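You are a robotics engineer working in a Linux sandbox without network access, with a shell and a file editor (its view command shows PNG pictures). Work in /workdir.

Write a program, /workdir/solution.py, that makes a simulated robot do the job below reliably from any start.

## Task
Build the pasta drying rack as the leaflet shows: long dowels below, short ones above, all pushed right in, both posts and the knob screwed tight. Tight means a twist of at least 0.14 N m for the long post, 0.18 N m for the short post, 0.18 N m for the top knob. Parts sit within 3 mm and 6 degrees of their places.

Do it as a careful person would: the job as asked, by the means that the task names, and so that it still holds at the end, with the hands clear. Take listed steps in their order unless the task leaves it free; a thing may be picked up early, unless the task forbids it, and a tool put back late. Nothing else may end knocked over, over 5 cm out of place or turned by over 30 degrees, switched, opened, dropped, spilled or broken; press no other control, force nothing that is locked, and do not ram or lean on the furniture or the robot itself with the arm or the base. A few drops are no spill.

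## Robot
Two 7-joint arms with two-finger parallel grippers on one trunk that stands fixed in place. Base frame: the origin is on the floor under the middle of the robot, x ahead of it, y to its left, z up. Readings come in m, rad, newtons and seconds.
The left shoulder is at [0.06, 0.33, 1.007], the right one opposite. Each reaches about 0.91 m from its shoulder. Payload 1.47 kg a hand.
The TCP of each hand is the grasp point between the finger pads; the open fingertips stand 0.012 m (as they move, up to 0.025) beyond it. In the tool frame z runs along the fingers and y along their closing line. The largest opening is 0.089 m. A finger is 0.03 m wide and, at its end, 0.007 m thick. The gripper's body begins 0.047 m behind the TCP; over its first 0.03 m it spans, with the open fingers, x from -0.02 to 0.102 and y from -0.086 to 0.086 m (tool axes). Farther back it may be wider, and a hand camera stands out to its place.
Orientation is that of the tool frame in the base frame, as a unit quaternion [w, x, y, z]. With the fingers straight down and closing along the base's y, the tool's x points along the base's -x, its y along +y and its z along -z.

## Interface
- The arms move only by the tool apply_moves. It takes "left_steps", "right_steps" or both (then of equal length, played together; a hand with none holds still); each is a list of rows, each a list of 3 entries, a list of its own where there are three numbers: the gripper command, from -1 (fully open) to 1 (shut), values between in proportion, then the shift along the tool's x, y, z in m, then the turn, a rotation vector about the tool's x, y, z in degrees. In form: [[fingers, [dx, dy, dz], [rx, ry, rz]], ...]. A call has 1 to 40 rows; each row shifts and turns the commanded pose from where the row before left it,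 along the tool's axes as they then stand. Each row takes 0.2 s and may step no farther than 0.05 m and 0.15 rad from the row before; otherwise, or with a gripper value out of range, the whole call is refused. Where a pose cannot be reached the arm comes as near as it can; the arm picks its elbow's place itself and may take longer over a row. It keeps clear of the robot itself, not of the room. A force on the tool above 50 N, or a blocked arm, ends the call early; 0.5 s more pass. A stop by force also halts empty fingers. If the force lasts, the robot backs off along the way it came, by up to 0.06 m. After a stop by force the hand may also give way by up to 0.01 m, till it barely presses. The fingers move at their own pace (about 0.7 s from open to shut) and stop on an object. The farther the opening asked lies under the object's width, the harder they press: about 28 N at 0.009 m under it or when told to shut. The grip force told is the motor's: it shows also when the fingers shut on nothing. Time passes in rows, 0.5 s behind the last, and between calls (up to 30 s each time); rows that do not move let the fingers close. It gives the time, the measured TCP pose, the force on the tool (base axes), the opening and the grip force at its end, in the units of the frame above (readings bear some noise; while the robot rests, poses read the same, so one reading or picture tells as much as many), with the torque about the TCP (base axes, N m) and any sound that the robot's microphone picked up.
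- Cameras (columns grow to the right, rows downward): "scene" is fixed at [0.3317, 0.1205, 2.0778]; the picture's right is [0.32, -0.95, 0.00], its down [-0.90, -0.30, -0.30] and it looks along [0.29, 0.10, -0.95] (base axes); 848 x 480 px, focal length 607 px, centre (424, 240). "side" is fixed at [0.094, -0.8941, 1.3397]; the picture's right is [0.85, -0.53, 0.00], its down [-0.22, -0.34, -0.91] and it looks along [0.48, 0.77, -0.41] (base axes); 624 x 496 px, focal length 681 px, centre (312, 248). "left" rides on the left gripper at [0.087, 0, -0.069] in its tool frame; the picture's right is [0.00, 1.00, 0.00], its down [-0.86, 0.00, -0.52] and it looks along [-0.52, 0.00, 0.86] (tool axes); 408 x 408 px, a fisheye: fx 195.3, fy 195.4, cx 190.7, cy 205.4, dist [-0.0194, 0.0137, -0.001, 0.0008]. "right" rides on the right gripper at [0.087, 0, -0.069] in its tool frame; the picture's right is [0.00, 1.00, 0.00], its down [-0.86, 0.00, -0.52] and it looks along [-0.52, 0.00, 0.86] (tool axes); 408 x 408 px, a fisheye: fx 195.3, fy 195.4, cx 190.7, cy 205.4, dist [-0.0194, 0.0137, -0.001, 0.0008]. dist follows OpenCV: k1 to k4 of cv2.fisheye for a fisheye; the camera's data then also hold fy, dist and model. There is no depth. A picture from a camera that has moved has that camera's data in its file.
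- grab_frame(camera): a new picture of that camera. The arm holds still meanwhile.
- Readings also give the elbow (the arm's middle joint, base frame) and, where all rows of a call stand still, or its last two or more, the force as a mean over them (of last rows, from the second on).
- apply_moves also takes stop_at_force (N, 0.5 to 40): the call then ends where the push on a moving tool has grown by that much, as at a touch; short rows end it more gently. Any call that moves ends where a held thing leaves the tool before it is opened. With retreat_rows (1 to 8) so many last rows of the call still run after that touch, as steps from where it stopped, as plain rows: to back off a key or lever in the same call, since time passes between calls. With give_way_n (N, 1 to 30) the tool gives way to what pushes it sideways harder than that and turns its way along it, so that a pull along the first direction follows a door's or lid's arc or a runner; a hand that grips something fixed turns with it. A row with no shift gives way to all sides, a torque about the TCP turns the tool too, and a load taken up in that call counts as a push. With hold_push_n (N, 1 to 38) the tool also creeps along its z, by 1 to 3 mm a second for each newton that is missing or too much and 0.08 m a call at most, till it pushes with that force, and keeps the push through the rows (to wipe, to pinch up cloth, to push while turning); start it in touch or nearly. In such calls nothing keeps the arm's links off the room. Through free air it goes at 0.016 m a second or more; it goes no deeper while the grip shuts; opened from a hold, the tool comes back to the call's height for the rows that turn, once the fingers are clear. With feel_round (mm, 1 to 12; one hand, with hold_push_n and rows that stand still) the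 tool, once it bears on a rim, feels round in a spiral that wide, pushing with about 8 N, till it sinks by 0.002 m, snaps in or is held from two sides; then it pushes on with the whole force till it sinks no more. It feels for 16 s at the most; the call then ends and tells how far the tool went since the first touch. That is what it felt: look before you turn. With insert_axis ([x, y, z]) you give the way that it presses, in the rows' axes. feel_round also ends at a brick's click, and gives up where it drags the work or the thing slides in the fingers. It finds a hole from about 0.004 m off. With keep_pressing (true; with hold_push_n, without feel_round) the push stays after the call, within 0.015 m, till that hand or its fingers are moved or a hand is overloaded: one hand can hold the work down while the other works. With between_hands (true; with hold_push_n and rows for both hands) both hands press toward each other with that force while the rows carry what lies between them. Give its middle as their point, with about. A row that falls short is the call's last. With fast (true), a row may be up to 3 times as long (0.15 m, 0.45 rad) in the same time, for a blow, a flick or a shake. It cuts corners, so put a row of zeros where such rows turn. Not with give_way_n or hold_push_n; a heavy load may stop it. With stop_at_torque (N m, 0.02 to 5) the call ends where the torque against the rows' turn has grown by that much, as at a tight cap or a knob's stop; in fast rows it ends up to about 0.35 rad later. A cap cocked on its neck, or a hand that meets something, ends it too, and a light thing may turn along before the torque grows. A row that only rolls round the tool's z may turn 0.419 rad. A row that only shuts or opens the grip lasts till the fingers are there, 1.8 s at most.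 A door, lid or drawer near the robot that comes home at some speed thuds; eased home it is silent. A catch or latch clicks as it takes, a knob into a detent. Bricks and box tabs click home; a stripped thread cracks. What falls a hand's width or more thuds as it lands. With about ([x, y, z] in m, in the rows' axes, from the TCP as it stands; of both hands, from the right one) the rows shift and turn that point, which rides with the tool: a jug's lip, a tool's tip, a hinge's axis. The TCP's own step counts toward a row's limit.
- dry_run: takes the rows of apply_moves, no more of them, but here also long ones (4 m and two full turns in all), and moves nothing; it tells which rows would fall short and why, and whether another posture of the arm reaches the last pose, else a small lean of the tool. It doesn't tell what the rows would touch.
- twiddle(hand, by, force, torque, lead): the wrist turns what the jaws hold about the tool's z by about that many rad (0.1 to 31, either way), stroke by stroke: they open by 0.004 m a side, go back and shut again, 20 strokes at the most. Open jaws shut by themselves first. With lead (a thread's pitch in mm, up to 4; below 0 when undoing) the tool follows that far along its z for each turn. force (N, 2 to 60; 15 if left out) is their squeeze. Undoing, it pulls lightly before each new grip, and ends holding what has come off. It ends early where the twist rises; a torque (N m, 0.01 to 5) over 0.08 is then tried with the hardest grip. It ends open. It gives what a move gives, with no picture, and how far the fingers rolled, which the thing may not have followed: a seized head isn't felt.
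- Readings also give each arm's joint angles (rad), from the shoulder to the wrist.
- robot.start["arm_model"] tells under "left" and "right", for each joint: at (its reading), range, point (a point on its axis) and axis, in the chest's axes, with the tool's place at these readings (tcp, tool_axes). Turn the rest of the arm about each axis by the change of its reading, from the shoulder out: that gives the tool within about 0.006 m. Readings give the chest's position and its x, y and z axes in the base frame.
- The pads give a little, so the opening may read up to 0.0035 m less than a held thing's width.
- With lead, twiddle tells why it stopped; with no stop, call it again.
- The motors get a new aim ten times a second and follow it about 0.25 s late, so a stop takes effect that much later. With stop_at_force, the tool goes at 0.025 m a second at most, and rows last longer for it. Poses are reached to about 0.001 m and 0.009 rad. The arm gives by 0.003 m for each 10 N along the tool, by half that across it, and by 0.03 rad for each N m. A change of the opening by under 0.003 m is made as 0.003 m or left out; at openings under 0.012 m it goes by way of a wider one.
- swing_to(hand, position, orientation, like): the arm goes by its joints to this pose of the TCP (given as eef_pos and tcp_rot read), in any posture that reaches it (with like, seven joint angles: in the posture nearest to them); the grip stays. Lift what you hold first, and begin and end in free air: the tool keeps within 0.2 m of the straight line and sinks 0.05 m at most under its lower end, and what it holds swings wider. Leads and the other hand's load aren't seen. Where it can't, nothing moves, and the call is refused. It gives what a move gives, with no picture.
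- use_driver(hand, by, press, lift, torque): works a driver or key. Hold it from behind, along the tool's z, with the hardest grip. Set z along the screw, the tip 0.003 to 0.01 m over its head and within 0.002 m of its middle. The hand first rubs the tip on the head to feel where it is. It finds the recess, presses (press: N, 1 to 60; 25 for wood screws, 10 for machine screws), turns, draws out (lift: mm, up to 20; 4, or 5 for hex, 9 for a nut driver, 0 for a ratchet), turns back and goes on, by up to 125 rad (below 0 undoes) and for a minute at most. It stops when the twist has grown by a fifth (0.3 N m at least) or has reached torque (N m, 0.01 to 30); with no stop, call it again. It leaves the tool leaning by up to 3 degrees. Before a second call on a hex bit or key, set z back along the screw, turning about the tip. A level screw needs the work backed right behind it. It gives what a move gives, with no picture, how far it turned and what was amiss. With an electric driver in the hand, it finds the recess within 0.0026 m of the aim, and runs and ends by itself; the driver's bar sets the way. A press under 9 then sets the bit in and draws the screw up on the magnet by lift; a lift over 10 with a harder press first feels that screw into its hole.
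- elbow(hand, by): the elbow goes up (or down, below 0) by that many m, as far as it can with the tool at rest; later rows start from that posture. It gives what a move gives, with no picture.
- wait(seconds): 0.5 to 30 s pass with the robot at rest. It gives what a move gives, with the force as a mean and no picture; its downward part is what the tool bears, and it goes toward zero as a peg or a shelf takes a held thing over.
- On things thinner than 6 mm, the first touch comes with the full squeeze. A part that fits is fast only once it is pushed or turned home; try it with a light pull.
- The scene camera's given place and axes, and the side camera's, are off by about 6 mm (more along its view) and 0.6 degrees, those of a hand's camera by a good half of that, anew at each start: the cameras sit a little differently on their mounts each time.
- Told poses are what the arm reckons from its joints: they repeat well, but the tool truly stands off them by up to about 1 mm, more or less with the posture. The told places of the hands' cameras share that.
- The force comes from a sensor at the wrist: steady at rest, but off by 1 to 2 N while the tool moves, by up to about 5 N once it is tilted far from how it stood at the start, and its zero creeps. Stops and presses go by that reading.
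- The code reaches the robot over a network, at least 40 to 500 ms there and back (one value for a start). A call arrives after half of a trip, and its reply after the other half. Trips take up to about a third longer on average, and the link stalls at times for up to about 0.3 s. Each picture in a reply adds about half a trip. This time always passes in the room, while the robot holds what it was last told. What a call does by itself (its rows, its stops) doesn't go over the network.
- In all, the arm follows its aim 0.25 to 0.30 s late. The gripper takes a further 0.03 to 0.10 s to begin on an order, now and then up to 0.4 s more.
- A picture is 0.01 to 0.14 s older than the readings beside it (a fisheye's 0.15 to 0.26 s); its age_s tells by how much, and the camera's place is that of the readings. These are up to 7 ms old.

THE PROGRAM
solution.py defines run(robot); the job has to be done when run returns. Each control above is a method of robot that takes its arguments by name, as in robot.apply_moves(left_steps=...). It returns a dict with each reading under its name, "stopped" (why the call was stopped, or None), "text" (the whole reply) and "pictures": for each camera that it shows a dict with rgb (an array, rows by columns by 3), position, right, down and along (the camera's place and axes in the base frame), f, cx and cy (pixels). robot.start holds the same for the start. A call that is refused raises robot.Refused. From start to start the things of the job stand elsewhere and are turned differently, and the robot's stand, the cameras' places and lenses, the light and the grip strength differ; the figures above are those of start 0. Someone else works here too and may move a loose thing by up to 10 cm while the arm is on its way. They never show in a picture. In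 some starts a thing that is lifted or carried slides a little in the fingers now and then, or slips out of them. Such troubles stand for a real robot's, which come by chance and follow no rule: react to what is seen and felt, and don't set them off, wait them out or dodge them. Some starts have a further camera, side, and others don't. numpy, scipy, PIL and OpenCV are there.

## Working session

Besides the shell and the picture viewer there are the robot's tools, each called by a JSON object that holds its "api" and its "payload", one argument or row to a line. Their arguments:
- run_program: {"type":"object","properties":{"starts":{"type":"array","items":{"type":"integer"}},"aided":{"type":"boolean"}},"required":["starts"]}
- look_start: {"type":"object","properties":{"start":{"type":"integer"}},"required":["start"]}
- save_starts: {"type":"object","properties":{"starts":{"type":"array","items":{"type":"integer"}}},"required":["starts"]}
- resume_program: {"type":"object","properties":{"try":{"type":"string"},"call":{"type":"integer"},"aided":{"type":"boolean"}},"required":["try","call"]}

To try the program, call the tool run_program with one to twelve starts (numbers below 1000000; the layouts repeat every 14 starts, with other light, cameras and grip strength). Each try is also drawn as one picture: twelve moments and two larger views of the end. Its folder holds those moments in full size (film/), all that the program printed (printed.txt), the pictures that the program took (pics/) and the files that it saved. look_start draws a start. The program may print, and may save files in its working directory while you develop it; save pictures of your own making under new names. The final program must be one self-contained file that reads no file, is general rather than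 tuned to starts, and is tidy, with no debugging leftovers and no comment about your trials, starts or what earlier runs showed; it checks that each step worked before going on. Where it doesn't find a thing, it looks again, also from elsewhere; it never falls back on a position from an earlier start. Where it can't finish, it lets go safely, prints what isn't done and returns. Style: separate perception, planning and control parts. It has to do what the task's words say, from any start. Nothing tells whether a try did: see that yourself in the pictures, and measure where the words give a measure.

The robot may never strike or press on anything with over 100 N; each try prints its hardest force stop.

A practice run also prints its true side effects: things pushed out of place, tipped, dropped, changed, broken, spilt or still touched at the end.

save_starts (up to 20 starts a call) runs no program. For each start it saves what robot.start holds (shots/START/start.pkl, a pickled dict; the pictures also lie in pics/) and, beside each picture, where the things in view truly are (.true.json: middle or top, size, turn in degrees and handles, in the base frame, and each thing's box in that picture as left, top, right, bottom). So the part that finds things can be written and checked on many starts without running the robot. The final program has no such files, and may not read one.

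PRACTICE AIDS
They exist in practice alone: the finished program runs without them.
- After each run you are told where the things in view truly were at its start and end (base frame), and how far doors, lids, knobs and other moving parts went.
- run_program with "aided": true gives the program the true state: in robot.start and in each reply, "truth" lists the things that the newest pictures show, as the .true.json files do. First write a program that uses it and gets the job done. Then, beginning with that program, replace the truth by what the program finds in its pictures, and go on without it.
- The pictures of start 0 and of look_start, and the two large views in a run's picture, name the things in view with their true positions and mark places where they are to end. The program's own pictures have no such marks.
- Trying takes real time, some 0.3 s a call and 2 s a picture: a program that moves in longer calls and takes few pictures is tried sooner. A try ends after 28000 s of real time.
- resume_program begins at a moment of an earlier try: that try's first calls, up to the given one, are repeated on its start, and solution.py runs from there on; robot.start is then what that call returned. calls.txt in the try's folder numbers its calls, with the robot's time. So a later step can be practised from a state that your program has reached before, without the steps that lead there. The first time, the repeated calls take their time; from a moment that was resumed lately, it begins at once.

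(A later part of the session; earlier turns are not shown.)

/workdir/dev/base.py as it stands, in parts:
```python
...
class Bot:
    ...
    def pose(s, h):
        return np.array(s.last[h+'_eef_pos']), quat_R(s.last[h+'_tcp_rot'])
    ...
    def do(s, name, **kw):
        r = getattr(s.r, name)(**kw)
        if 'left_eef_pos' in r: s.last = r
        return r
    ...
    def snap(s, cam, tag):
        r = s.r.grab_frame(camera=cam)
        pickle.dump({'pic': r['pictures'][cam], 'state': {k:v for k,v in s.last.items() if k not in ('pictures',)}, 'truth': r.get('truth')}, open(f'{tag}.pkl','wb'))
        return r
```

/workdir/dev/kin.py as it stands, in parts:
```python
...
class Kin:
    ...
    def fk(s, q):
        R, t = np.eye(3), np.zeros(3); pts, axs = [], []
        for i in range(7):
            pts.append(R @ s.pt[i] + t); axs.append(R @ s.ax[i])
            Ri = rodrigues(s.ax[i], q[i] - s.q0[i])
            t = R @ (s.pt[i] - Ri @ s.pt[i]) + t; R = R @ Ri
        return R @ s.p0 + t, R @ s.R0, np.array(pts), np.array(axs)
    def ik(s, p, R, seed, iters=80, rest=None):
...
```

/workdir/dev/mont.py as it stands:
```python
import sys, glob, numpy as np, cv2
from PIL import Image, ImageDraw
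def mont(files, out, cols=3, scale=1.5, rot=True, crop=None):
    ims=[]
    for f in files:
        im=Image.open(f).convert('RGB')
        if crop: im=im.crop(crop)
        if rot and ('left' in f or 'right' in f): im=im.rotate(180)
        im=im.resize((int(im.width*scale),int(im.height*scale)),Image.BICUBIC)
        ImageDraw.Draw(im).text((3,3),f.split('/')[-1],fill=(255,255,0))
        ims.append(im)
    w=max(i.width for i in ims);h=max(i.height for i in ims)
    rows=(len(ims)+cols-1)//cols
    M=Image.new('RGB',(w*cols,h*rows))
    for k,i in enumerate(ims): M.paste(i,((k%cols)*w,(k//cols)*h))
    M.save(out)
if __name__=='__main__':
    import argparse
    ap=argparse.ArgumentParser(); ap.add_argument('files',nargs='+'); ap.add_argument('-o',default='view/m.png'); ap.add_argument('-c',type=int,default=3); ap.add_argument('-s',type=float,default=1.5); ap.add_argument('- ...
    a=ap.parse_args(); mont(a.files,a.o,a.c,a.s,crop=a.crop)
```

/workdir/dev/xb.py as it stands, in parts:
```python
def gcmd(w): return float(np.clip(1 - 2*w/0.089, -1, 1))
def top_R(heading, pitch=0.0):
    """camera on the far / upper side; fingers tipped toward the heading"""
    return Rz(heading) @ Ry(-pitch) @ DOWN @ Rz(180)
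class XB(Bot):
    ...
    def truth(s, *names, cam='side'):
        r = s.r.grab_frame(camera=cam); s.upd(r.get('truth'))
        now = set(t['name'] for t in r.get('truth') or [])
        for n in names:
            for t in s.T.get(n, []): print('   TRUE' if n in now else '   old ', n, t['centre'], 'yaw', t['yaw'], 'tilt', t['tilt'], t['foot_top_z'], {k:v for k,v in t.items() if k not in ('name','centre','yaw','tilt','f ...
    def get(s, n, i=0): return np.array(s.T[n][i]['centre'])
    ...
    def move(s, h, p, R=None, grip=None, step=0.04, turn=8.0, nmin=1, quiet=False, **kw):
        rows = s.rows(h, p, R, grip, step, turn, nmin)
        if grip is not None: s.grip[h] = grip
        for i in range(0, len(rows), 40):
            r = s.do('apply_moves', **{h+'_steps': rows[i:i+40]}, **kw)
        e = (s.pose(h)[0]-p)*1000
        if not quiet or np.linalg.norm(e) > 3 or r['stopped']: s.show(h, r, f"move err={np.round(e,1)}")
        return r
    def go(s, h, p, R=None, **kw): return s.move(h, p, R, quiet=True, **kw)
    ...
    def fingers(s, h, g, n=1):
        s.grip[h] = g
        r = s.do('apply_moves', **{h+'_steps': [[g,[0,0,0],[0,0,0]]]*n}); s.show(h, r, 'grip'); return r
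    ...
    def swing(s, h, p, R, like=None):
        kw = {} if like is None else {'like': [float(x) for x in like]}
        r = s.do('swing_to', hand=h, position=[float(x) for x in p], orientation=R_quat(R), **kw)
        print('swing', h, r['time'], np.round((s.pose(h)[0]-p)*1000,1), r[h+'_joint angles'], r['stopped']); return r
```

View /workdir/view/m.png

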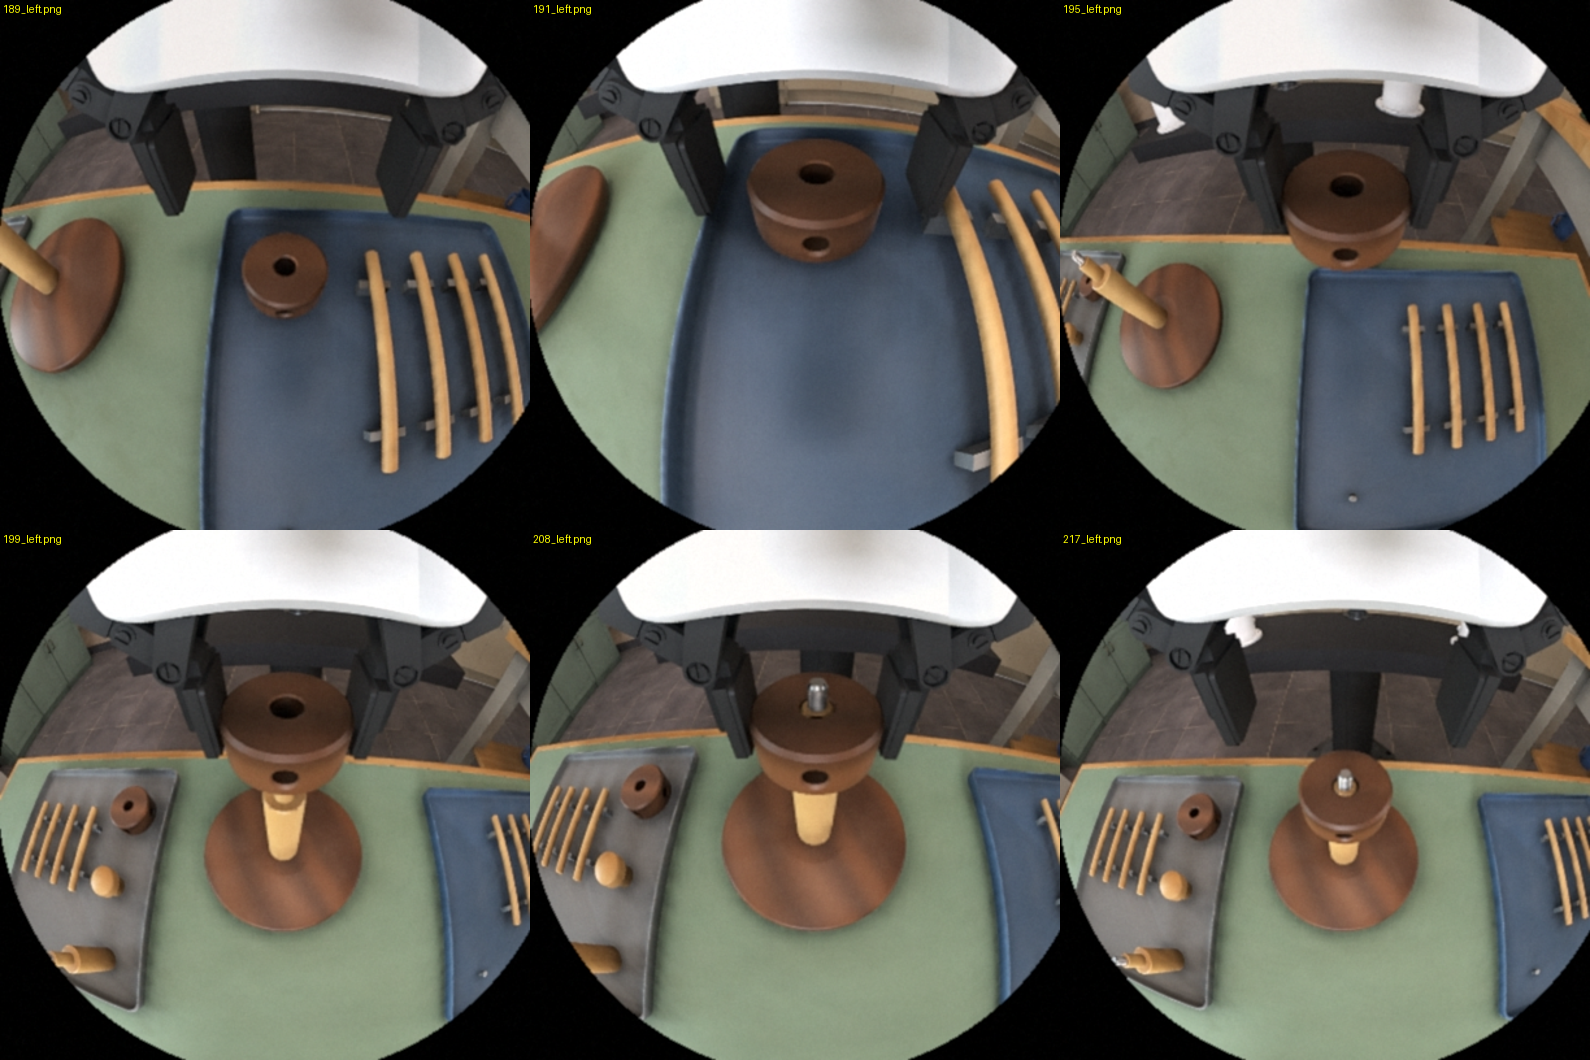

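```bash
cd /workdir
tail -1 runs/008_start3/calls.txt; cat > dev/t_ik.py <<'EOF'
exec(open('dev/base.py').read()); exec(open('dev/kin.py').read()); exec(open('dev/xb.py').read())
np.set_printoptions(linewidth=200, suppress=True)
st=pickle.load(open('shots/3/start.pkl','rb'))
K={h:Kin(st,h) for h in ('left','right')}
def t(h,name,p,R):
    seed=[0.2,0.5,0,1.6,0,1.0,0]
    best=None
    for s5 in (0,-1.2,1.2):
      for s6 in (1.0,-0.6):
        sd=list(seed); sd[4]=s5; sd[5]=s6; sd[6]=-s5
        q,e=K[h].ik(np.array(p),R,sd,rest=[0.2,0.5,0,1.6,0,0.5,0])
        c=e*1000+np.abs(q-np.array([0.2,0.5,0,1.6,0,0.5,0])).sum()*0.1
        if best is None or c<best[0]: best=(c,q,e)
    c,q,e=best; _,_,pts,_=K[h].fk(q)
    print(f'{h:5s} {name:14s} e={e*1000:4.1f}',np.round(q,2),'elbow',np.round(pts[3],2),'wrist',np.round(pts[5],2),'r=%.3f'%np.linalg.norm(pts[5]-pts[0]))
for y in (-0.02,0.19):
    x=0.61; print('y',y)
    t('right','hold low',[x,y,0.835],top_R(45,90))
    t('right','hold low back',[x-0.11,y-0.11,0.835],top_R(45,90))
    t('left','ins low',[x,y+0.13,0.895],top_R(-90,45))
    t('left','push low',[x,y+0.19,0.88],top_R(-90,90))
    t('left','crank end',[x-0.12,y,0.895],top_R(0,45))
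    t('left','hold up',[x,y,0.925],top_R(-45,90))
    t('right','ins up',[x,y-0.10,0.985],top_R(90,45))
    t('right','push up',[x,y-0.15,0.97],top_R(90,90))
    t('right','crank end',[x-0.09,y,0.985],top_R(0,45))
    t('left','knob',[x,y,1.06],top_R(0,0))
t('left','dowel',[0.70,0.59,0.775],top_R(-8,45))
t('left','dowel',[0.66,0.27,0.775],top_R(4,45))
t('right','dowel',[0.73,-0.07,0.775],top_R(6,45))
t('right','dowel',[0.67,-0.39,0.775],top_R(-14,45))
t('right','spost',[0.86,-0.067,0.80],top_R(18,45))
t('right','spost',[0.83,0.003,0.80],top_R(22,45))
EOF
python3 dev/t_ik.py
```

```text
182 214.9 s grab_frame
y -0.02
right hold low       e= 0.0 [ 0.15  1.12  0.22  1.94 -0.54 -1.4  -0.12] elbow [ 0.34 -0.28  1.09] wrist [ 0.43 -0.19  0.76] r=0.466
right hold low back  e= 1.6 [-0.17  1.06  0.26  2.42 -0.8  -1.63 -0.39] elbow [ 0.34 -0.36  1.1 ] wrist [ 0.3  -0.28  0.76] r=0.348
left  ins low        e= 0.0 [-0.79  0.81  1.14  1.88  0.09  0.71 -1.49] elbow [0.25 0.46 1.19] wrist [0.53 0.29 1.07] r=0.480
left  push low       e= 0.0 [-1.11  1.56  1.31  1.8   0.16  0.9  -1.91] elbow [0.24 0.57 1.  ] wrist [0.54 0.42 0.91] r=0.497
left  crank end      e= 0.0 [ 0.64  0.17  0.16  2.22 -1.36  0.57  1.94] elbow [0.14 0.26 1.29] wrist [0.33 0.05 1.09] r=0.400
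left  hold up        e= 0.0 [ 0.22  0.86  0.24  2.05 -0.42 -1.28 -0.07] elbow [0.31 0.26 1.16] wrist [0.43 0.15 0.85] r=0.442
right ins up         e= 0.0 [-0.21  0.34  0.37  1.76  0.76  1.09 -1.81] elbow [ 0.2  -0.34  1.27] wrist [ 0.54 -0.28  1.17] r=0.506
right push up        e= 0.0 [-0.99  0.99  1.11  1.81  0.82  1.11 -2.16] elbow [ 0.24 -0.52  1.15] wrist [ 0.55 -0.42  1.01] r=0.495
right crank end      e= 0.0 [ 0.42 -0.02  0.26  2.23 -1.07  0.53  1.54] elbow [ 0.1 -0.3  1.3] wrist [ 0.34 -0.1   1.16] r=0.398
left  knob           e= 0.3 [ 0.57  0.91 -0.    0.4   0.    1.83  0.57] elbow [0.28 0.19 1.14] wrist [0.55 0.02 1.31] r=0.649
y 0.19
right hold low       e= 0.0 [ 0.64  1.3   0.17  1.42 -0.11 -1.13 -0.11] elbow [ 0.29 -0.15  1.04] wrist [0.43 0.02 0.76] r=0.567
right hold low back  e= 0.0 [ 0.54  1.08  0.2   2.09 -0.14 -1.57 -0.18] elbow [ 0.3  -0.17  1.1 ] wrist [ 0.32 -0.09  0.76] r=0.432
left  ins low        e= 0.0 [-0.61  0.52  0.42  1.73  0.6   1.2  -2.1 ] elbow [0.23 0.42 1.24] wrist [0.54 0.47 1.1 ] r=0.511
left  push low       e= 0.0 [-1.09  1.27  0.91  1.36  0.51  1.55 -2.11] elbow [0.23 0.57 1.06] wrist [0.54 0.63 0.92] r=0.575
left  crank end      e= 0.0 [ 0.48  0.03  0.23  2.65  1.24 -0.52 -0.64] elbow [0.11 0.29 1.3 ] wrist [0.27 0.14 1.03] r=0.283
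left  hold up        e= 0.0 [-0.28  0.81  0.18  2.17 -0.96 -1.37  0.06] elbow [0.3  0.39 1.17] wrist [0.44 0.37 0.85] r=0.412
right ins up         e= 0.0 [-0.15  0.68  0.86  1.54  0.27  0.73 -1.26] elbow [ 0.27 -0.32  1.21] wrist [ 0.54 -0.1   1.14] r=0.547
right push up        e= 0.0 [-0.71  1.67  1.55  1.83 -0.12  0.45 -1.56] elbow [ 0.31 -0.48  0.98] wrist [ 0.53 -0.21  0.97] r=0.491
right crank end      e= 0.0 [ 1.15  0.5  -0.19  1.54 -0.81  0.81  1.49] elbow [ 0.15 -0.16  1.24] wrist [0.34 0.11 1.16] r=0.546
left  knob           e= 0.0 [ 0.25  0.32 -0.01  1.36  0.    1.46  0.25] elbow [0.2  0.29 1.27] wrist [0.54 0.21 1.31] r=0.576
left  dowel          e= 0.0 [-1.13  1.02  0.74  1.81 -0.37 -0.04 -0.61] elbow [0.21 0.56 1.13] wrist [0.48 0.58 0.91] r=0.496
left  dowel          e= 0.0 [ 0.35  0.66 -0.16  2.24  0.28 -0.52  0.03] elbow [0.27 0.26 1.21] wrist [0.43 0.26 0.9 ] r=0.395
right dowel          e= 0.0 [ 0.78  0.93 -0.4   1.74  0.31 -0.2   0.21] elbow [ 0.26 -0.16  1.14] wrist [ 0.51 -0.11  0.9 ] r=0.509
right dowel          e= 0.0 [ 0.14  0.67 -0.17  2.21  0.2  -0.5   0.08] elbow [ 0.28 -0.31  1.2 ] wrist [ 0.45 -0.34  0.9 ] r=0.403
right spost          e= 0.0 [ 0.32  1.21  0.    1.   -0.02  0.15  0.02] elbow [ 0.34 -0.24  1.06] wrist [ 0.64 -0.14  0.92] r=0.620
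right spost          e= 0.0 [ 0.42  1.19 -0.03  1.03 -0.03  0.13  0.06] elbow [ 0.33 -0.21  1.07] wrist [ 0.62 -0.09  0.92] r=0.617
```

```bash
cd /workdir; cat > dev/e8.py <<'EOF'
def run(robot):
    b = XB(robot); L='left'; Rr='right'
    b.truth(cam='scene'); b.truth()
    foot = b.get('drying rack foot'); d = b.get('long dowel', 0); dy = b.T['long dowel'][0]['yaw']+90
    print(d, dy)
    b.go(L, [0.60,0.2,0.98], top_R(dy,45), grip=gcmd(0.028))
    b.go(L, d+[0,0,0.10], top_R(dy,45)); b.snap(L,'f0')
    b.go(L, d+[0,0,0.03], None); b.move(L, d+[-0.005,0,0.016], None, step=0.01); b.fingers(L,1); zg = b.pose(L)[0]-d; print('tcp-dowel', zg)
    b.go(L, d+[0,0,0.15]); b.snap(L,'f1'); b.truth('long dowel')
    R = top_R(45,80); ax = R[:,2]; P = np.array([foot[0],foot[1],0.835])
    b.swing(Rr, P-ax*0.15+[0,0,0.03], R, like=[-0.1,0.9,0.26,2.3,-0.7,-1.4,-0.3])
    b.go(Rr, P-ax*0.10, R, grip=gcmd(0.06)); b.snap(Rr,'f2'); b.go(Rr, P-ax*0.05, R); b.move(Rr, P, R, step=0.02); b.fingers(Rr,1); b.snap(Rr,'f3')
    b.truth('hub','long post'); foot = b.get('long post')
    R = top_R(-90,45)
    tipd = 0.0775 - zg[0]
    P = np.array([foot[0], foot[1]+0.029+tipd+0.015, 0.880+zg[2]])
    b.go(L, P+[0,0.05,0.02], R); b.go(L, P, R); b.move(L, P, R); b.snap(L,'f4'); b.snap(Rr,'f5'); b.truth('long dowel', 'hub')
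    b.move(L, P-[0,0.011,0], R); b.snap(L,'f6'); b.snap(Rr,'f7')
    for k in range(16):
        r = b.do('apply_moves', left_steps=[[1,(R.T@np.array([0,-0.003,0])).tolist(),[0,0,0]]])
        print(k, 'L', r['left_eef_pos'], r['left_contact_force'], 'R', r['right_eef_pos'], r['right_contact_force'], r['stopped'] or '', [l for l in r['text'].split('\n') if not l.startswith(('left','right','time','chest'))] or '')
        if k%4==3:
            b.truth(); print([t['centre'] for t in b.T['long dowel']+b.T['hub'] if t['centre'][2]>0.8])
    b.snap(L,'f8'); b.snap(Rr,'f9')
EOF
cat dev/base.py dev/xb.py dev/e8.py > solution.py
```

```text
(no output)
```

{"api": "resume_program", "payload": {
  "try": "runs/008_start3",
  "call": 182,
  "aided": true
}}

```text
start 3: the program ran to its end; ended at 265 s after 50 calls; force stops 0; side effects: pr long post is still touched; pr long0 is still touched; picture: runs/009_start3/film.png
truly, at the start (base frame, m): drying rack foot middle [0.703, -0.012, 0.757], turned 43.0 degrees; hub middle [0.62, 0.205, 0.758], turned -88.0 degrees; long dowel middle [0.678, 0.272, 0.761], turned -88.0 degrees; long dowel middle [0.677, 0.312, 0.761], turned -88.0 degrees; long dowel middle [0.676, 0.352, 0.761], turned -88.0 degrees; long dowel middle [0.675, 0.392, 0.761], turned -88.0 degrees; hub middle [0.61, -0.205, 0.758], turned -90.0 degrees; short dowel middle [0.67, -0.27, 0.761], turned -90.0 degrees; short dowel middle [0.67, -0.31, 0.761], turned -90.0 degrees; short dowel middle [0.67, -0.35, 0.761], turned -90.0 degrees; short dowel middle [0.67, -0.39, 0.761], turned -90.0 degrees; long post middle [0.805, 0.216, 0.816], turned -88.0 degrees; short post middle [0.795, -0.21, 0.795], turned -90.0 degrees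; top knob middle [0.705, -0.21, 0.763], turned -90.0 degrees; grey rack tray middle [0.695, -0.295, 0.749], turned -90.0 degrees; blue rack tray middle [0.702, 0.298, 0.749], turned -88.0 degrees
truly, at the end (base frame, m): drying rack foot middle [0.643, -0.018, 0.757], turned 29.0 degrees; hub middle [0.643, -0.019, 0.88], turned -91.0 degrees; long dowel middle [0.638, 0.087, 0.888], turned -177.0 degrees; long dowel middle [0.68, 0.32, 0.761], turned -89.0 degrees; long dowel middle [0.68, 0.36, 0.761], turned -89.0 degrees; long dowel middle [0.679, 0.4, 0.761], turned -89.0 degrees; hub middle [0.61, -0.205, 0.758], turned -90.0 degrees; short dowel middle [0.67, -0.27, 0.761], turned -90.0 degrees; short dowel middle [0.67, -0.31, 0.761], turned -90.0 degrees; short dowel middle [0.67, -0.35, 0.761], turned -90.0 degrees; short dowel middle [0.67, -0.39, 0.761], turned -90.0 degrees; long post middle [0.643, -0.019, 0.834], turned -103.0 degrees; short post middle [0.795, -0.21, 0.795], turned -90.0 degrees; top knob middle [0.705, -0.21, 0.763], turned -90.0 degrees; blue rack tray middle [0.706, 0.306, 0.749], turned -89.0 degrees; grey rack tray middle [0.695, -0.295, 0.749], turned -90.0 degrees
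gf=28.1 stop=None ['left hand out of reach, approached as far as the arm can: row 1 (row 1: the arm is stretched; short by 0.018 m and 0.035 rad)']
   TRUE long dowel [0.643, 0.143, 0.892] yaw -176.0 tilt 90 [0.887, 0.898] 
   TRUE long dowel [0.68, 0.32, 0.761] yaw -89.0 tilt 90 [0.756, 0.766] 
   TRUE long dowel [0.68, 0.36, 0.761] yaw -89.0 tilt 90 [0.756, 0.766] 
   TRUE long dowel [0.679, 0.4, 0.761] yaw -89.0 tilt 90 [0.756, 0.766] 
   TRUE hub [0.643, -0.018, 0.88] yaw -89.0 tilt 0 [0.867, 0.893] 
   TRUE hub [0.61, -0.205, 0.758] yaw -90.0 tilt 0 [0.745, 0.771] 
move err=[-3.1 33.8  8.4] l t=245.6 p=[0.6399 0.1316 0.9035] F=[0.3, 0.2, 0.0] T=[0.05, -0.05, -0.1] w=0.0101 gf=27.9 stop=None ['left hand out of reach, approached as far as the arm can: row 1 (row 1: the arm is stretched; short by 0.009 m and 0.017 rad)']
0 L [0.6397, 0.1285, 0.9033] [0.3, 0.3, -0.2] R [0.6409, -0.018, 0.8345] [-2.6, 0.0, 0.9]  
1 L [0.6393, 0.1253, 0.9031] [0.3, 0.4, -0.2] R [0.6409, -0.018, 0.8345] [-2.6, 0.0, 0.8]  
2 L [0.6391, 0.1223, 0.9034] [0.2, 0.1, -0.1] R [0.6409, -0.018, 0.8345] [-2.6, 0.0, 0.8]  
3 L [0.6396, 0.1195, 0.9032] [0.4, 0.1, -0.4] R [0.6408, -0.018, 0.8345] [-2.9, -0.1, 1.6]  
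[[0.64, 0.114, 0.888], [0.643, -0.018, 0.88]]
4 L [0.6388, 0.1171, 0.9031] [0.2, 0.2, -0.1] R [0.6409, -0.018, 0.8345] [-2.6, -0.2, 1.0]  
5 L [0.6385, 0.114, 0.9031] [0.4, 0.3, -0.2] R [0.6409, -0.018, 0.8345] [-2.3, -0.1, 0.9]  
6 L [0.6382, 0.1107, 0.9029] [0.2, 0.3, -0.4] R [0.6409, -0.018, 0.8345] [-2.8, -0.1, 1.0]  
7 L [0.6383, 0.1107, 0.9031] [0.4, 0.1, -0.2] R [0.6409, -0.018, 0.8345] [-2.6, 0.1, 0.9]  
[[0.639, 0.105, 0.888], [0.643, -0.018, 0.88]]
8 L [0.6383, 0.1081, 0.9029] [0.4, 0.2, -0.2] R [0.6409, -0.018, 0.8345] [-2.6, 0.0, 1.3]  
9 L [0.638, 0.1046, 0.9029] [0.3, 0.2, -0.3] R [0.6409, -0.018, 0.8345] [-2.1, 0.3, 0.8]  
10 L [0.6377, 0.1014, 0.903] [0.2, 0.3, -0.2] R [0.6409, -0.018, 0.8345] [-2.6, -0.1, 0.7]  
11 L [0.6375, 0.0985, 0.9027] [0.3, 0.4, -0.2] R [0.6409, -0.018, 0.8345] [-2.4, 0.2, 0.7]  
[[0.638, 0.093, 0.888], [0.643, -0.018, 0.88]]
12 L [0.6373, 0.0955, 0.903] [0.4, 0.3, -0.1] R [0.6409, -0.018, 0.8345] [-2.5, 0.2, 0.8]  
13 L [0.6379, 0.0957, 0.9025] [0.3, 0.2, -0.3] R [0.6409, -0.018, 0.8345] [-2.4, 0.3, 0.8]  
14 L [0.6378, 0.0931, 0.903] [0.3, 1.1, -0.2] R [0.641, -0.0182, 0.8346] [-2.5, -0.1, 0.8]  
15 L [0.638, 0.0924, 0.9033] [0.5, 4.0, 0.2] R [0.6413, -0.0186, 0.8349] [-2.5, -1.8, 2.2]  
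[[0.638, 0.087, 0.888], [0.643, -0.02, 0.88]]
```

```bash
cd /workdir; D=$(ls -d runs/* | tail -1); head -24 $D/printed.txt | cut -c1-200; python3 dev/mont.py $(ls $D/pics/*left.png $D/pics/*right.png | sort | tail -9) -s 1.2
```

```text
[0.681 0.28  0.761] 1.0
move err=[-0.2  0.8 -0.7] l t=224.1 p=[0.6758 0.2808 0.7763] F=[0.2, 0.4, -0.3] T=[-0.04, -0.1, -0.04] w=0.0283 gf=0.1 stop=None 
grip l t=225.3 p=[0.6757 0.2807 0.7761] F=[0.3, 0.2, -0.3] T=[-0.02, -0.09, -0.02] w=0.0101 gf=28.1 stop=None 
tcp-dowel [-0.0053  0.0007  0.0151]
   TRUE long dowel [0.687, 0.279, 0.896] yaw -89.0 tilt 90 [0.891, 0.901] 
   TRUE long dowel [0.68, 0.32, 0.761] yaw -89.0 tilt 90 [0.756, 0.766] 
   TRUE long dowel [0.68, 0.36, 0.761] yaw -89.0 tilt 90 [0.756, 0.766] 
   TRUE long dowel [0.679, 0.4, 0.761] yaw -89.0 tilt 90 [0.756, 0.766] 
swing right 231.7 [-0.5 -0.4 -0.2] [-0.717, 0.909, 0.808, 2.571, -0.684, -1.051, -0.56] None
move err=[-0.7 -0.1 -0.7] r t=235.9 p=[ 0.6413 -0.0181  0.8343] F=[-1.3, -0.6, 0.8] T=[-0.05, 0.07, -0.08] w=0.0598 gf=0.1 stop=None 
grip r t=237.3 p=[ 0.6408 -0.0178  0.8345] F=[-2.0, 0.0, 0.9] T=[-0.12, 0.03, -0.05] w=0.0273 gf=28.0 stop=None 
   TRUE hub [0.643, -0.018, 0.88] yaw -89.0 tilt 0 [0.867, 0.893] 
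   TRUE hub [0.61, -0.205, 0.758] yaw -90.0 tilt 0 [0.745, 0.771] 
   TRUE long post [0.643, -0.018, 0.834] yaw -103.0 tilt 0 [0.762, 0.905] 
move err=[ 1.5  6.9 -0.7] l t=241.2 p=[0.6445 0.1657 0.9144] F=[0.4, 0.3, -0.4] T=[0.0, -0.04, -0.13] w=0.0101 gf=27.8 stop=None ['left hand out of reach, approached as far as the arm can: row 12 (row
move err=[ 0.7 45.5 15.4] l t=242.4 p=[0.6437 0.1543 0.9105] F=[0.2, 0.3, -0.1] T=[0.04, -0.05, -0.1] w=0.0101 gf=27.6 stop=None ['left hand out of reach, approached as far as the arm can: row 1 (row 
move err=[-0.8 39.8 12.9] l t=243.3 p=[0.6422 0.1486 0.908 ] F=[0.3, 0.3, -0.2] T=[0.02, -0.03, -0.11] w=0.0101 gf=28.1 stop=None ['left hand out of reach, approached as far as the arm can: row 1 (row
   TRUE long dowel [0.643, 0.143, 0.892] yaw -176.0 tilt 90 [0.887, 0.898] 
   TRUE long dowel [0.68, 0.32, 0.761] yaw -89.0 tilt 90 [0.756, 0.766] 
   TRUE long dowel [0.68, 0.36, 0.761] yaw -89.0 tilt 90 [0.756, 0.766] 
   TRUE long dowel [0.679, 0.4, 0.761] yaw -89.0 tilt 90 [0.756, 0.766] 
   TRUE hub [0.643, -0.018, 0.88] yaw -89.0 tilt 0 [0.867, 0.893] 
   TRUE hub [0.61, -0.205, 0.758] yaw -90.0 tilt 0 [0.745, 0.771] 
move err=[-3.1 33.8  8.4] l t=245.6 p=[0.6399 0.1316 0.9035] F=[0.3, 0.2, 0.0] T=[0.05, -0.05, -0.1] w=0.0101 gf=27.9 stop=None ['left hand out of reach, approached as far as the arm can: row 1 (row 1
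```

View /workdir/view/m.png

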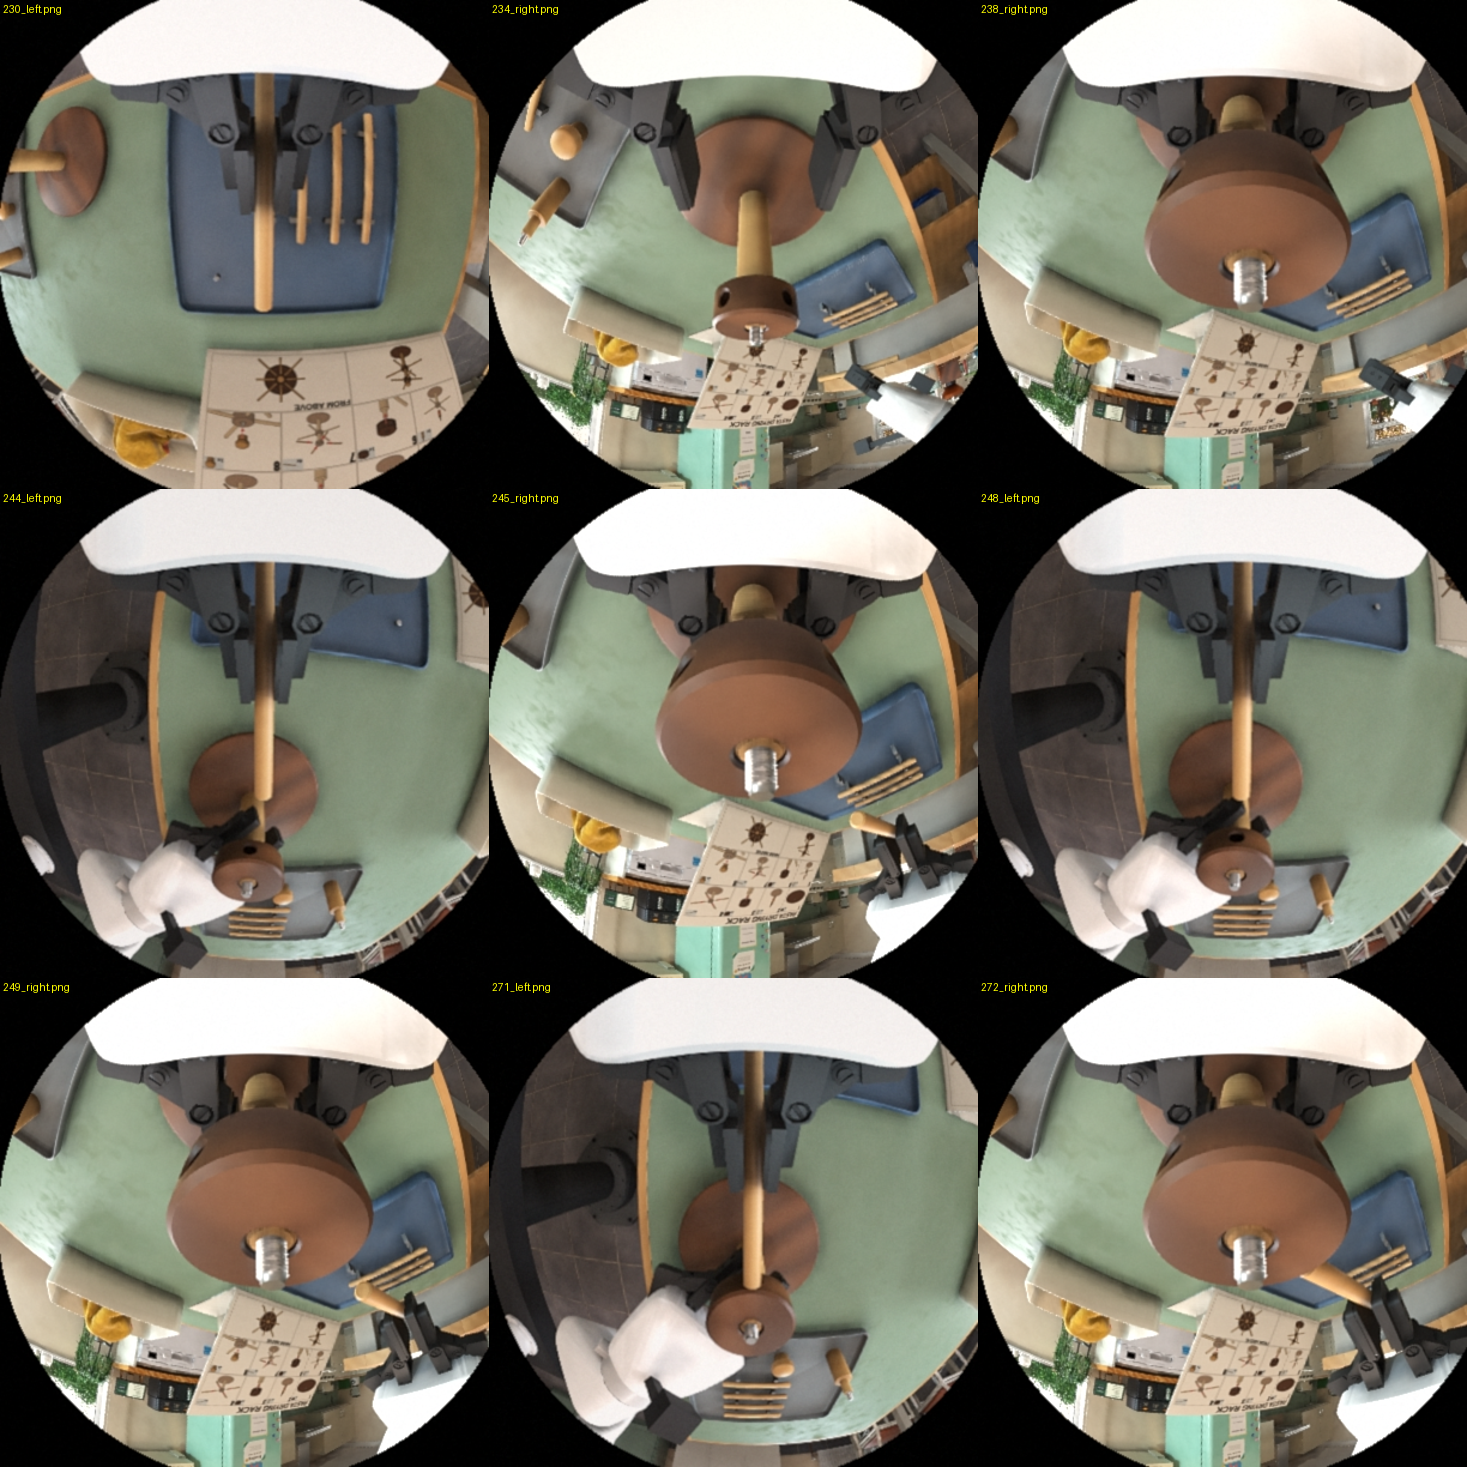

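```bash
cd /workdir; D=runs/009_start3; python3 -c "
import pickle
for t in ['f0','f1','f4','f6','f8']:
    s=pickle.load(open('$D/'+t+'.pkl','rb'))['state']; print(t, s['left_joint angles'], s['left_elbow'], s['right_joint angles'], s['right_elbow'])
"; grep -m2 "out of reach" $D/printed.txt | cut -c130-600; sed -n '190,205p' $D/calls.txt
```

```text
f0 [0.016, 0.452, -0.045, 1.888, -2.166, -0.028, 2.178] [0.2349, 0.3301, 1.248] [1.588, -0.75, -0.958, 1.969, -0.595, 1.649, -2.414] [0.106, -0.5072, 1.2419]
f1 [0.613, 0.475, -0.778, 1.883, -1.822, -0.309, 2.012] [0.218, 0.2641, 1.25] [1.588, -0.75, -0.958, 1.967, -0.595, 1.651, -2.414] [0.106, -0.5072, 1.2419]
f4 [0.063, 1.283, -0.365, 0.426, -2.002, -1.503, 1.482] [0.3549, 0.33, 1.043] [-0.349, 1.237, 0.791, 2.023, -0.559, -0.915, -0.613] [0.3441, -0.3939, 1.068]
f6 [0.117, 1.281, -0.471, 0.464, -1.899, -1.504, 1.443] [0.3548, 0.3189, 1.0459] [-0.349, 1.237, 0.791, 2.023, -0.557, -0.913, -0.613] [0.3441, -0.3939, 1.068]
f8 [0.253, 1.302, -0.801, 0.51, -1.588, -1.534, 1.457] [0.3519, 0.293, 1.0499] [-0.353, 1.239, 0.792, 2.023, -0.56, -0.915, -0.607] [0.344, -0.395, 1.0669]
['left hand out of reach, approached as far as the arm can: row 12 (row 12: the arm is stretched; short by 0.007 m and 0.087 rad)']
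['left hand out of reach, approached as far as the arm can: row 1 (row 1: the arm is stretched; short by 0.017 m and 0.035 rad)']
190 225.3 s apply_moves
191 226.9 s apply_moves
192 227.2 s grab_frame
193 227.5 s grab_frame
194 231.7 s swing_to
195 232.9 s apply_moves
196 233.1 s grab_frame
197 234.6 s apply_moves
198 235.9 s apply_moves
199 237.3 s apply_moves
200 237.5 s grab_frame
201 237.9 s grab_frame
202 241.2 s apply_moves
203 242.4 s apply_moves
204 243.3 s apply_moves
205 243.6 s grab_frame
```

```bash
cd /workdir
cat > dev/e9.py <<'EOF'
def run(robot):
    b = XB(robot); L='left'; Rr='right'
    st = dict(robot.start); print('arm_model' in st)
    if 'arm_model' not in st: st['arm_model'] = pickle.load(open('/workdir/shots/3/start.pkl','rb'))['arm_model']
    K = Kin(st, L)
    foot = np.array([0.643,-0.018]); zg = np.array([-0.0053,0.0007,0.0151])
    R = top_R(-90,45)
    tipd = 0.0775 - zg[0]
    P = np.array([foot[0], foot[1]+0.029+tipd+0.015, 0.880+zg[2]])
    rest=[0.2,0.5,0,1.6,0,0.5,0]
    q,e = K.ik(P+[0,0.06,0.03], R, rest); print(np.round(q,3), e)
    b.swing(L, P+[0,0.06,0.03], R, like=q)
    b.go(L, P, R); b.move(L, P, R); b.snap(L,'f4'); b.truth(); print([(t['centre'],t['yaw'],t['tilt']) for t in b.T['long dowel']+b.T['hub'] if t['centre'][2]>0.8])
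    b.move(L, P-[0,0.011,0], R); b.snap(L,'f6'); b.snap(Rr,'f7')
    for k in range(20):
        r = b.do('apply_moves', left_steps=[[1,(R.T@np.array([0,-0.003,0])).tolist(),[0,0,0]]])
        print(k, 'L', r['left_eef_pos'], r['left_contact_force'], 'R', r['right_eef_pos'], r['right_contact_force'], r['stopped'] or '', [l for l in r['text'].split('\n') if not l.startswith(('left','right','time','chest'))] or '')
        if k%4==3:
            b.truth(); print([(t['centre'],t['yaw'],t['tilt']) for t in b.T['long dowel']+b.T['hub'] if t['centre'][2]>0.8])
    b.snap(L,'f8'); b.snap(Rr,'f9'); print(r['left_joint angles'])
EOF
cat dev/base.py dev/kin.py dev/xb.py dev/e9.py > solution.py
```

```text
(no output)
```

{"api": "resume_program", "payload": {
  "try": "runs/009_start3",
  "call": 199,
  "aided": true
}}

```text
start 3: the program crashed; ended at 239 s after 1 calls; force stops 0; side effects: pr long post is still touched; pr long0 is still touched; picture: runs/010_start3/film.png
truly, at the start (base frame, m): drying rack foot middle [0.703, -0.012, 0.757], turned 43.0 degrees; hub middle [0.62, 0.205, 0.758], turned -88.0 degrees; long dowel middle [0.678, 0.272, 0.761], turned -88.0 degrees; long dowel middle [0.677, 0.312, 0.761], turned -88.0 degrees; long dowel middle [0.676, 0.352, 0.761], turned -88.0 degrees; long dowel middle [0.675, 0.392, 0.761], turned -88.0 degrees; hub middle [0.61, -0.205, 0.758], turned -90.0 degrees; short dowel middle [0.67, -0.27, 0.761], turned -90.0 degrees; short dowel middle [0.67, -0.31, 0.761], turned -90.0 degrees; short dowel middle [0.67, -0.35, 0.761], turned -90.0 degrees; short dowel middle [0.67, -0.39, 0.761], turned -90.0 degrees; long post middle [0.805, 0.216, 0.816], turned -88.0 degrees; short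 post middle [0.795, -0.21, 0.795], turned -90.0 degrees; top knob middle [0.705, -0.21, 0.763], turned -90.0 degrees; grey rack tray middle [0.695, -0.295, 0.749], turned -90.0 degrees; blue rack tray middle [0.702, 0.298, 0.749], turned -88.0 degrees
truly, at the end (base frame, m): drying rack foot middle [0.642, -0.018, 0.757], turned 29.0 degrees; hub middle [0.643, -0.018, 0.88], turned -89.0 degrees; long dowel middle [0.687, 0.279, 0.896], turned -89.0 degrees; long dowel middle [0.68, 0.32, 0.761], turned -89.0 degrees; long dowel middle [0.68, 0.36, 0.761], turned -89.0 degrees; long dowel middle [0.679, 0.4, 0.761], turned -89.0 degrees; hub middle [0.61, -0.205, 0.758], turned -90.0 degrees; short dowel middle [0.67, -0.27, 0.761], turned -90.0 degrees; short dowel middle [0.67, -0.31, 0.761], turned -90.0 degrees; short dowel middle [0.67, -0.35, 0.761], turned -90.0 degrees; short dowel middle [0.67, -0.39, 0.761], turned -90.0 degrees; long post middle [0.642, -0.018, 0.834], turned -103.0 degrees; short post middle [0.795, -0.21, 0.795], turned -90.0 degrees; top knob middle [0.705, -0.21, 0.763], turned -90.0 degrees; blue rack tray middle [0.706, 0.306, 0.749], turned -89.0 degrees; grey rack tray middle [0.695, -0.295, 0.749], turned -90.0 degrees
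True
[-0.495  0.569  0.645  1.686  0.547  1.002 -1.814] 4.4358041913694374e-16
Traceback (most recent call last):
  File "solution.py", line 137, in run
    b.swing(L, P+[0,0.06,0.03], R, like=q)
    ~~~~~~~^^^^^^^^^^^^^^^^^^^^^^^^^^^^^^^
  File "solution.py", line 124, in swing
    r = s.do('swing_to', hand=h, position=[float(x) for x in p], orientation=R_quat(R), **kw)
  File "solution.py", line 36, in do
    r = getattr(s.r, name)(**kw)
Refused: it found no way there; nothing moved
```

```bash
cd /workdir; cat > dev/t_sw.py <<'EOF'
exec(open('dev/base.py').read()); exec(open('dev/kin.py').read()); exec(open('dev/xb.py').read())
np.set_printoptions(linewidth=200, suppress=True)
st=pickle.load(open('shots/3/start.pkl','rb'))
K=Kin(st,'left')
q0=np.array([0.613, 0.475, -0.778, 1.883, -1.822, -0.309, 2.012]); q1=np.array([-0.495,0.569,0.645,1.686,0.547,1.002,-1.814])
for t in np.linspace(0,1,11):
    p,R,pts,_=K.fk(q0+(q1-q0)*t); print(round(t,1),np.round(p,3),np.round(R[:,2],2))
EOF
python3 dev/t_sw.py
```

```text
0.0 [0.681 0.277 0.912] [ 0.71  0.   -0.71]
0.1 [0.717 0.282 0.919] [ 0.75  0.06 -0.66]
0.2 [0.741 0.297 0.921] [ 0.75  0.14 -0.64]
0.3 [0.753 0.316 0.915] [ 0.71  0.21 -0.67]
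0.4 [0.753 0.333 0.902] [ 0.63  0.25 -0.74]
0.5 [0.742 0.34  0.883] [ 0.52  0.23 -0.83]
0.6 [0.724 0.333 0.864] [ 0.39  0.14 -0.91]
0.7 [0.701 0.309 0.851] [ 0.26 -0.02 -0.97]
0.8 [0.679 0.27  0.854] [ 0.15 -0.24 -0.96]
0.9 [0.659 0.22  0.877] [ 0.06 -0.48 -0.88]
1.0 [0.643 0.169 0.925] [-0.   -0.71 -0.71]
```

```bash
cd /workdir
cat >> dev/xb.py <<'EOF'
    def kin(s, h):
        if not hasattr(s,'K'): s.K = {a: Kin(s.r.start, a) for a in ('left','right')}
        return s.K[h]
    def travel(s, h, p, R, rest=(0.2,0.5,0,1.6,0,0.5,0)):
        K = s.kin(h); p = np.array(p, float)
        q1, e = K.ik(p, R, rest); print('ik', np.round(q1,2), round(e,4))
        def leg(qa, qb, depth):
            pa, Ra = K.fk(qa)[:2]; pb, Rb = K.fk(qb)[:2]
            low = min(K.fk(qa+(qb-qa)*t)[0][2] for t in np.linspace(0,1,11))
            if low > min(pa[2],pb[2])-0.02 or depth == 0: return [qb]
            qm = (qa+qb)/2; Rm = K.fk(qm)[1]
            qm, _ = K.ik((pa+pb)/2+[0,0,0.01], Rm, qm)
            return leg(qa,qm,depth-1)+leg(qm,qb,depth-1)
        way = leg(np.array(s.last[h+'_joint angles']), q1, 2)
        for q in way[:-1]:
            pp, RR = K.fk(q)[:2]; s.swing(h, pp, RR, like=q)
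        return s.swing(h, p, R, like=q1)
EOF
python3 - <<'EOF'
s=open('/workdir/dev/e9.py').read()
s=s.replace("b.swing(L, P+[0,0.06,0.03], R, like=q)","b.travel(L, P+[0,0.06,0.03], R)")
open('/workdir/dev/e9.py','w').write(s)
EOF
cat dev/base.py dev/kin.py dev/xb.py dev/e9.py > solution.py
```

```text
(no output)
```

{"api": "resume_program", "payload": {
  "try": "runs/009_start3",
  "call": 199,
  "aided": true
}}

```text
start 3: the program crashed; ended at 239 s after 1 calls; force stops 0; side effects: pr long post is still touched; pr long0 is still touched; picture: runs/011_start3/film.png
truly, at the start (base frame, m): drying rack foot middle [0.703, -0.012, 0.757], turned 43.0 degrees; hub middle [0.62, 0.205, 0.758], turned -88.0 degrees; long dowel middle [0.678, 0.272, 0.761], turned -88.0 degrees; long dowel middle [0.677, 0.312, 0.761], turned -88.0 degrees; long dowel middle [0.676, 0.352, 0.761], turned -88.0 degrees; long dowel middle [0.675, 0.392, 0.761], turned -88.0 degrees; hub middle [0.61, -0.205, 0.758], turned -90.0 degrees; short dowel middle [0.67, -0.27, 0.761], turned -90.0 degrees; short dowel middle [0.67, -0.31, 0.761], turned -90.0 degrees; short dowel middle [0.67, -0.35, 0.761], turned -90.0 degrees; short dowel middle [0.67, -0.39, 0.761], turned -90.0 degrees; long post middle [0.805, 0.216, 0.816], turned -88.0 degrees; short post middle [0.795, -0.21, 0.795], turned -90.0 degrees; top knob middle [0.705, -0.21, 0.763], turned -90.0 degrees; grey rack tray middle [0.695, -0.295, 0.749], turned -90.0 degrees; blue rack tray middle [0.702, 0.298, 0.749], turned -88.0 degrees
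truly, at the end (base frame, m): drying rack foot middle [0.642, -0.018, 0.757], turned 29.0 degrees; hub middle [0.643, -0.018, 0.88], turned -89.0 degrees; long dowel middle [0.687, 0.279, 0.896], turned -89.0 degrees; long dowel middle [0.68, 0.32, 0.761], turned -89.0 degrees; long dowel middle [0.68, 0.36, 0.761], turned -89.0 degrees; long dowel middle [0.679, 0.4, 0.761], turned -89.0 degrees; hub middle [0.61, -0.205, 0.758], turned -90.0 degrees; short dowel middle [0.67, -0.27, 0.761], turned -90.0 degrees; short dowel middle [0.67, -0.31, 0.761], turned -90.0 degrees; short dowel middle [0.67, -0.35, 0.761], turned -90.0 degrees; short dowel middle [0.67, -0.39, 0.761], turned -90.0 degrees; long post middle [0.642, -0.018, 0.834], turned -103.0 degrees; short post middle [0.795, -0.21, 0.795], turned -90.0 degrees; top knob middle [0.705, -0.21, 0.763], turned -90.0 degrees; blue rack tray middle [0.706, 0.306, 0.749], turned -89.0 degrees; grey rack tray middle [0.695, -0.295, 0.749], turned -90.0 degrees
True
[-0.495  0.569  0.645  1.686  0.547  1.002 -1.814] 4.4358041913694374e-16
ik [-0.49  0.57  0.65  1.69  0.55  1.   -1.81] 0.0
Traceback (most recent call last):
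  File "solution.py", line 154, in run
    b.travel(L, P+[0,0.06,0.03], R)
    ~~~~~~~~^^^^^^^^^^^^^^^^^^^^^^^
  File "solution.py", line 141, in travel
    pp, RR = K.fk(q)[:2]; s.swing(h, pp, RR, like=q)
                          ~~~~~~~^^^^^^^^^^^^^^^^^^^
  File "solution.py", line 124, in swing
    r = s.do('swing_to', hand=h, position=[float(x) for x in p], orientation=R_quat(R), **kw)
  File "solution.py", line 36, in do
    r = getattr(s.r, name)(**kw)
Refused: it found no way there; nothing moved
```

```bash
cd /workdir; D=$(ls -d runs/* | tail -1); head -14 $D/printed.txt | cut -c1-200
```

```text
True
[-0.495  0.569  0.645  1.686  0.547  1.002 -1.814] 4.4358041913694374e-16
ik [-0.49  0.57  0.65  1.69  0.55  1.   -1.81] 0.0
Traceback (most recent call last):
  File "solution.py", line 154, in run
    b.travel(L, P+[0,0.06,0.03], R)
    ~~~~~~~~^^^^^^^^^^^^^^^^^^^^^^^
  File "solution.py", line 141, in travel
    pp, RR = K.fk(q)[:2]; s.swing(h, pp, RR, like=q)
                          ~~~~~~~^^^^^^^^^^^^^^^^^^^
```

```bash
cd /workdir; cat > dev/e10.py <<'EOF'
def run(robot):
    b = XB(robot); L='left'; Rr='right'
    def attempt(tag, h, p, R, like=None):
        try: b.swing(h, p, R, like); print(tag, 'OK'); return True
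        except robot.Refused as e: print(tag, 'REFUSED', e); return False
    p, R = b.pose(L); q = b.last['left_joint angles']
    attempt('tiny like', L, p+[0,0,0.02], R, q)
    attempt('tiny', L, p+[0,0,0.04], R)
    K = b.kin(L); rest=[0.2,0.5,0,1.6,0,0.5,0]
    q1,e = K.ik(p+[0,0,0.04], R, rest); print(np.round(q1,2))
    attempt('unflip', L, p+[0,0,0.04], R, q1)
    R2 = top_R(-90,45); P = np.array([0.643,0.169,0.925])
    q1,e = K.ik(P, R2, rest)
    if not attempt('target', L, P, R2, q1):
        if not attempt('target nolike', L, P, R2):
            b.fingers(Rr, gcmd(0.06)); pr, RR = b.pose(Rr); b.go(Rr, pr-RR[:,2]*0.1)
            attempt('target, right off', L, P, R2, q1)
EOF
cat dev/base.py dev/kin.py dev/xb.py dev/e10.py > solution.py
```

```text
(no output)
```

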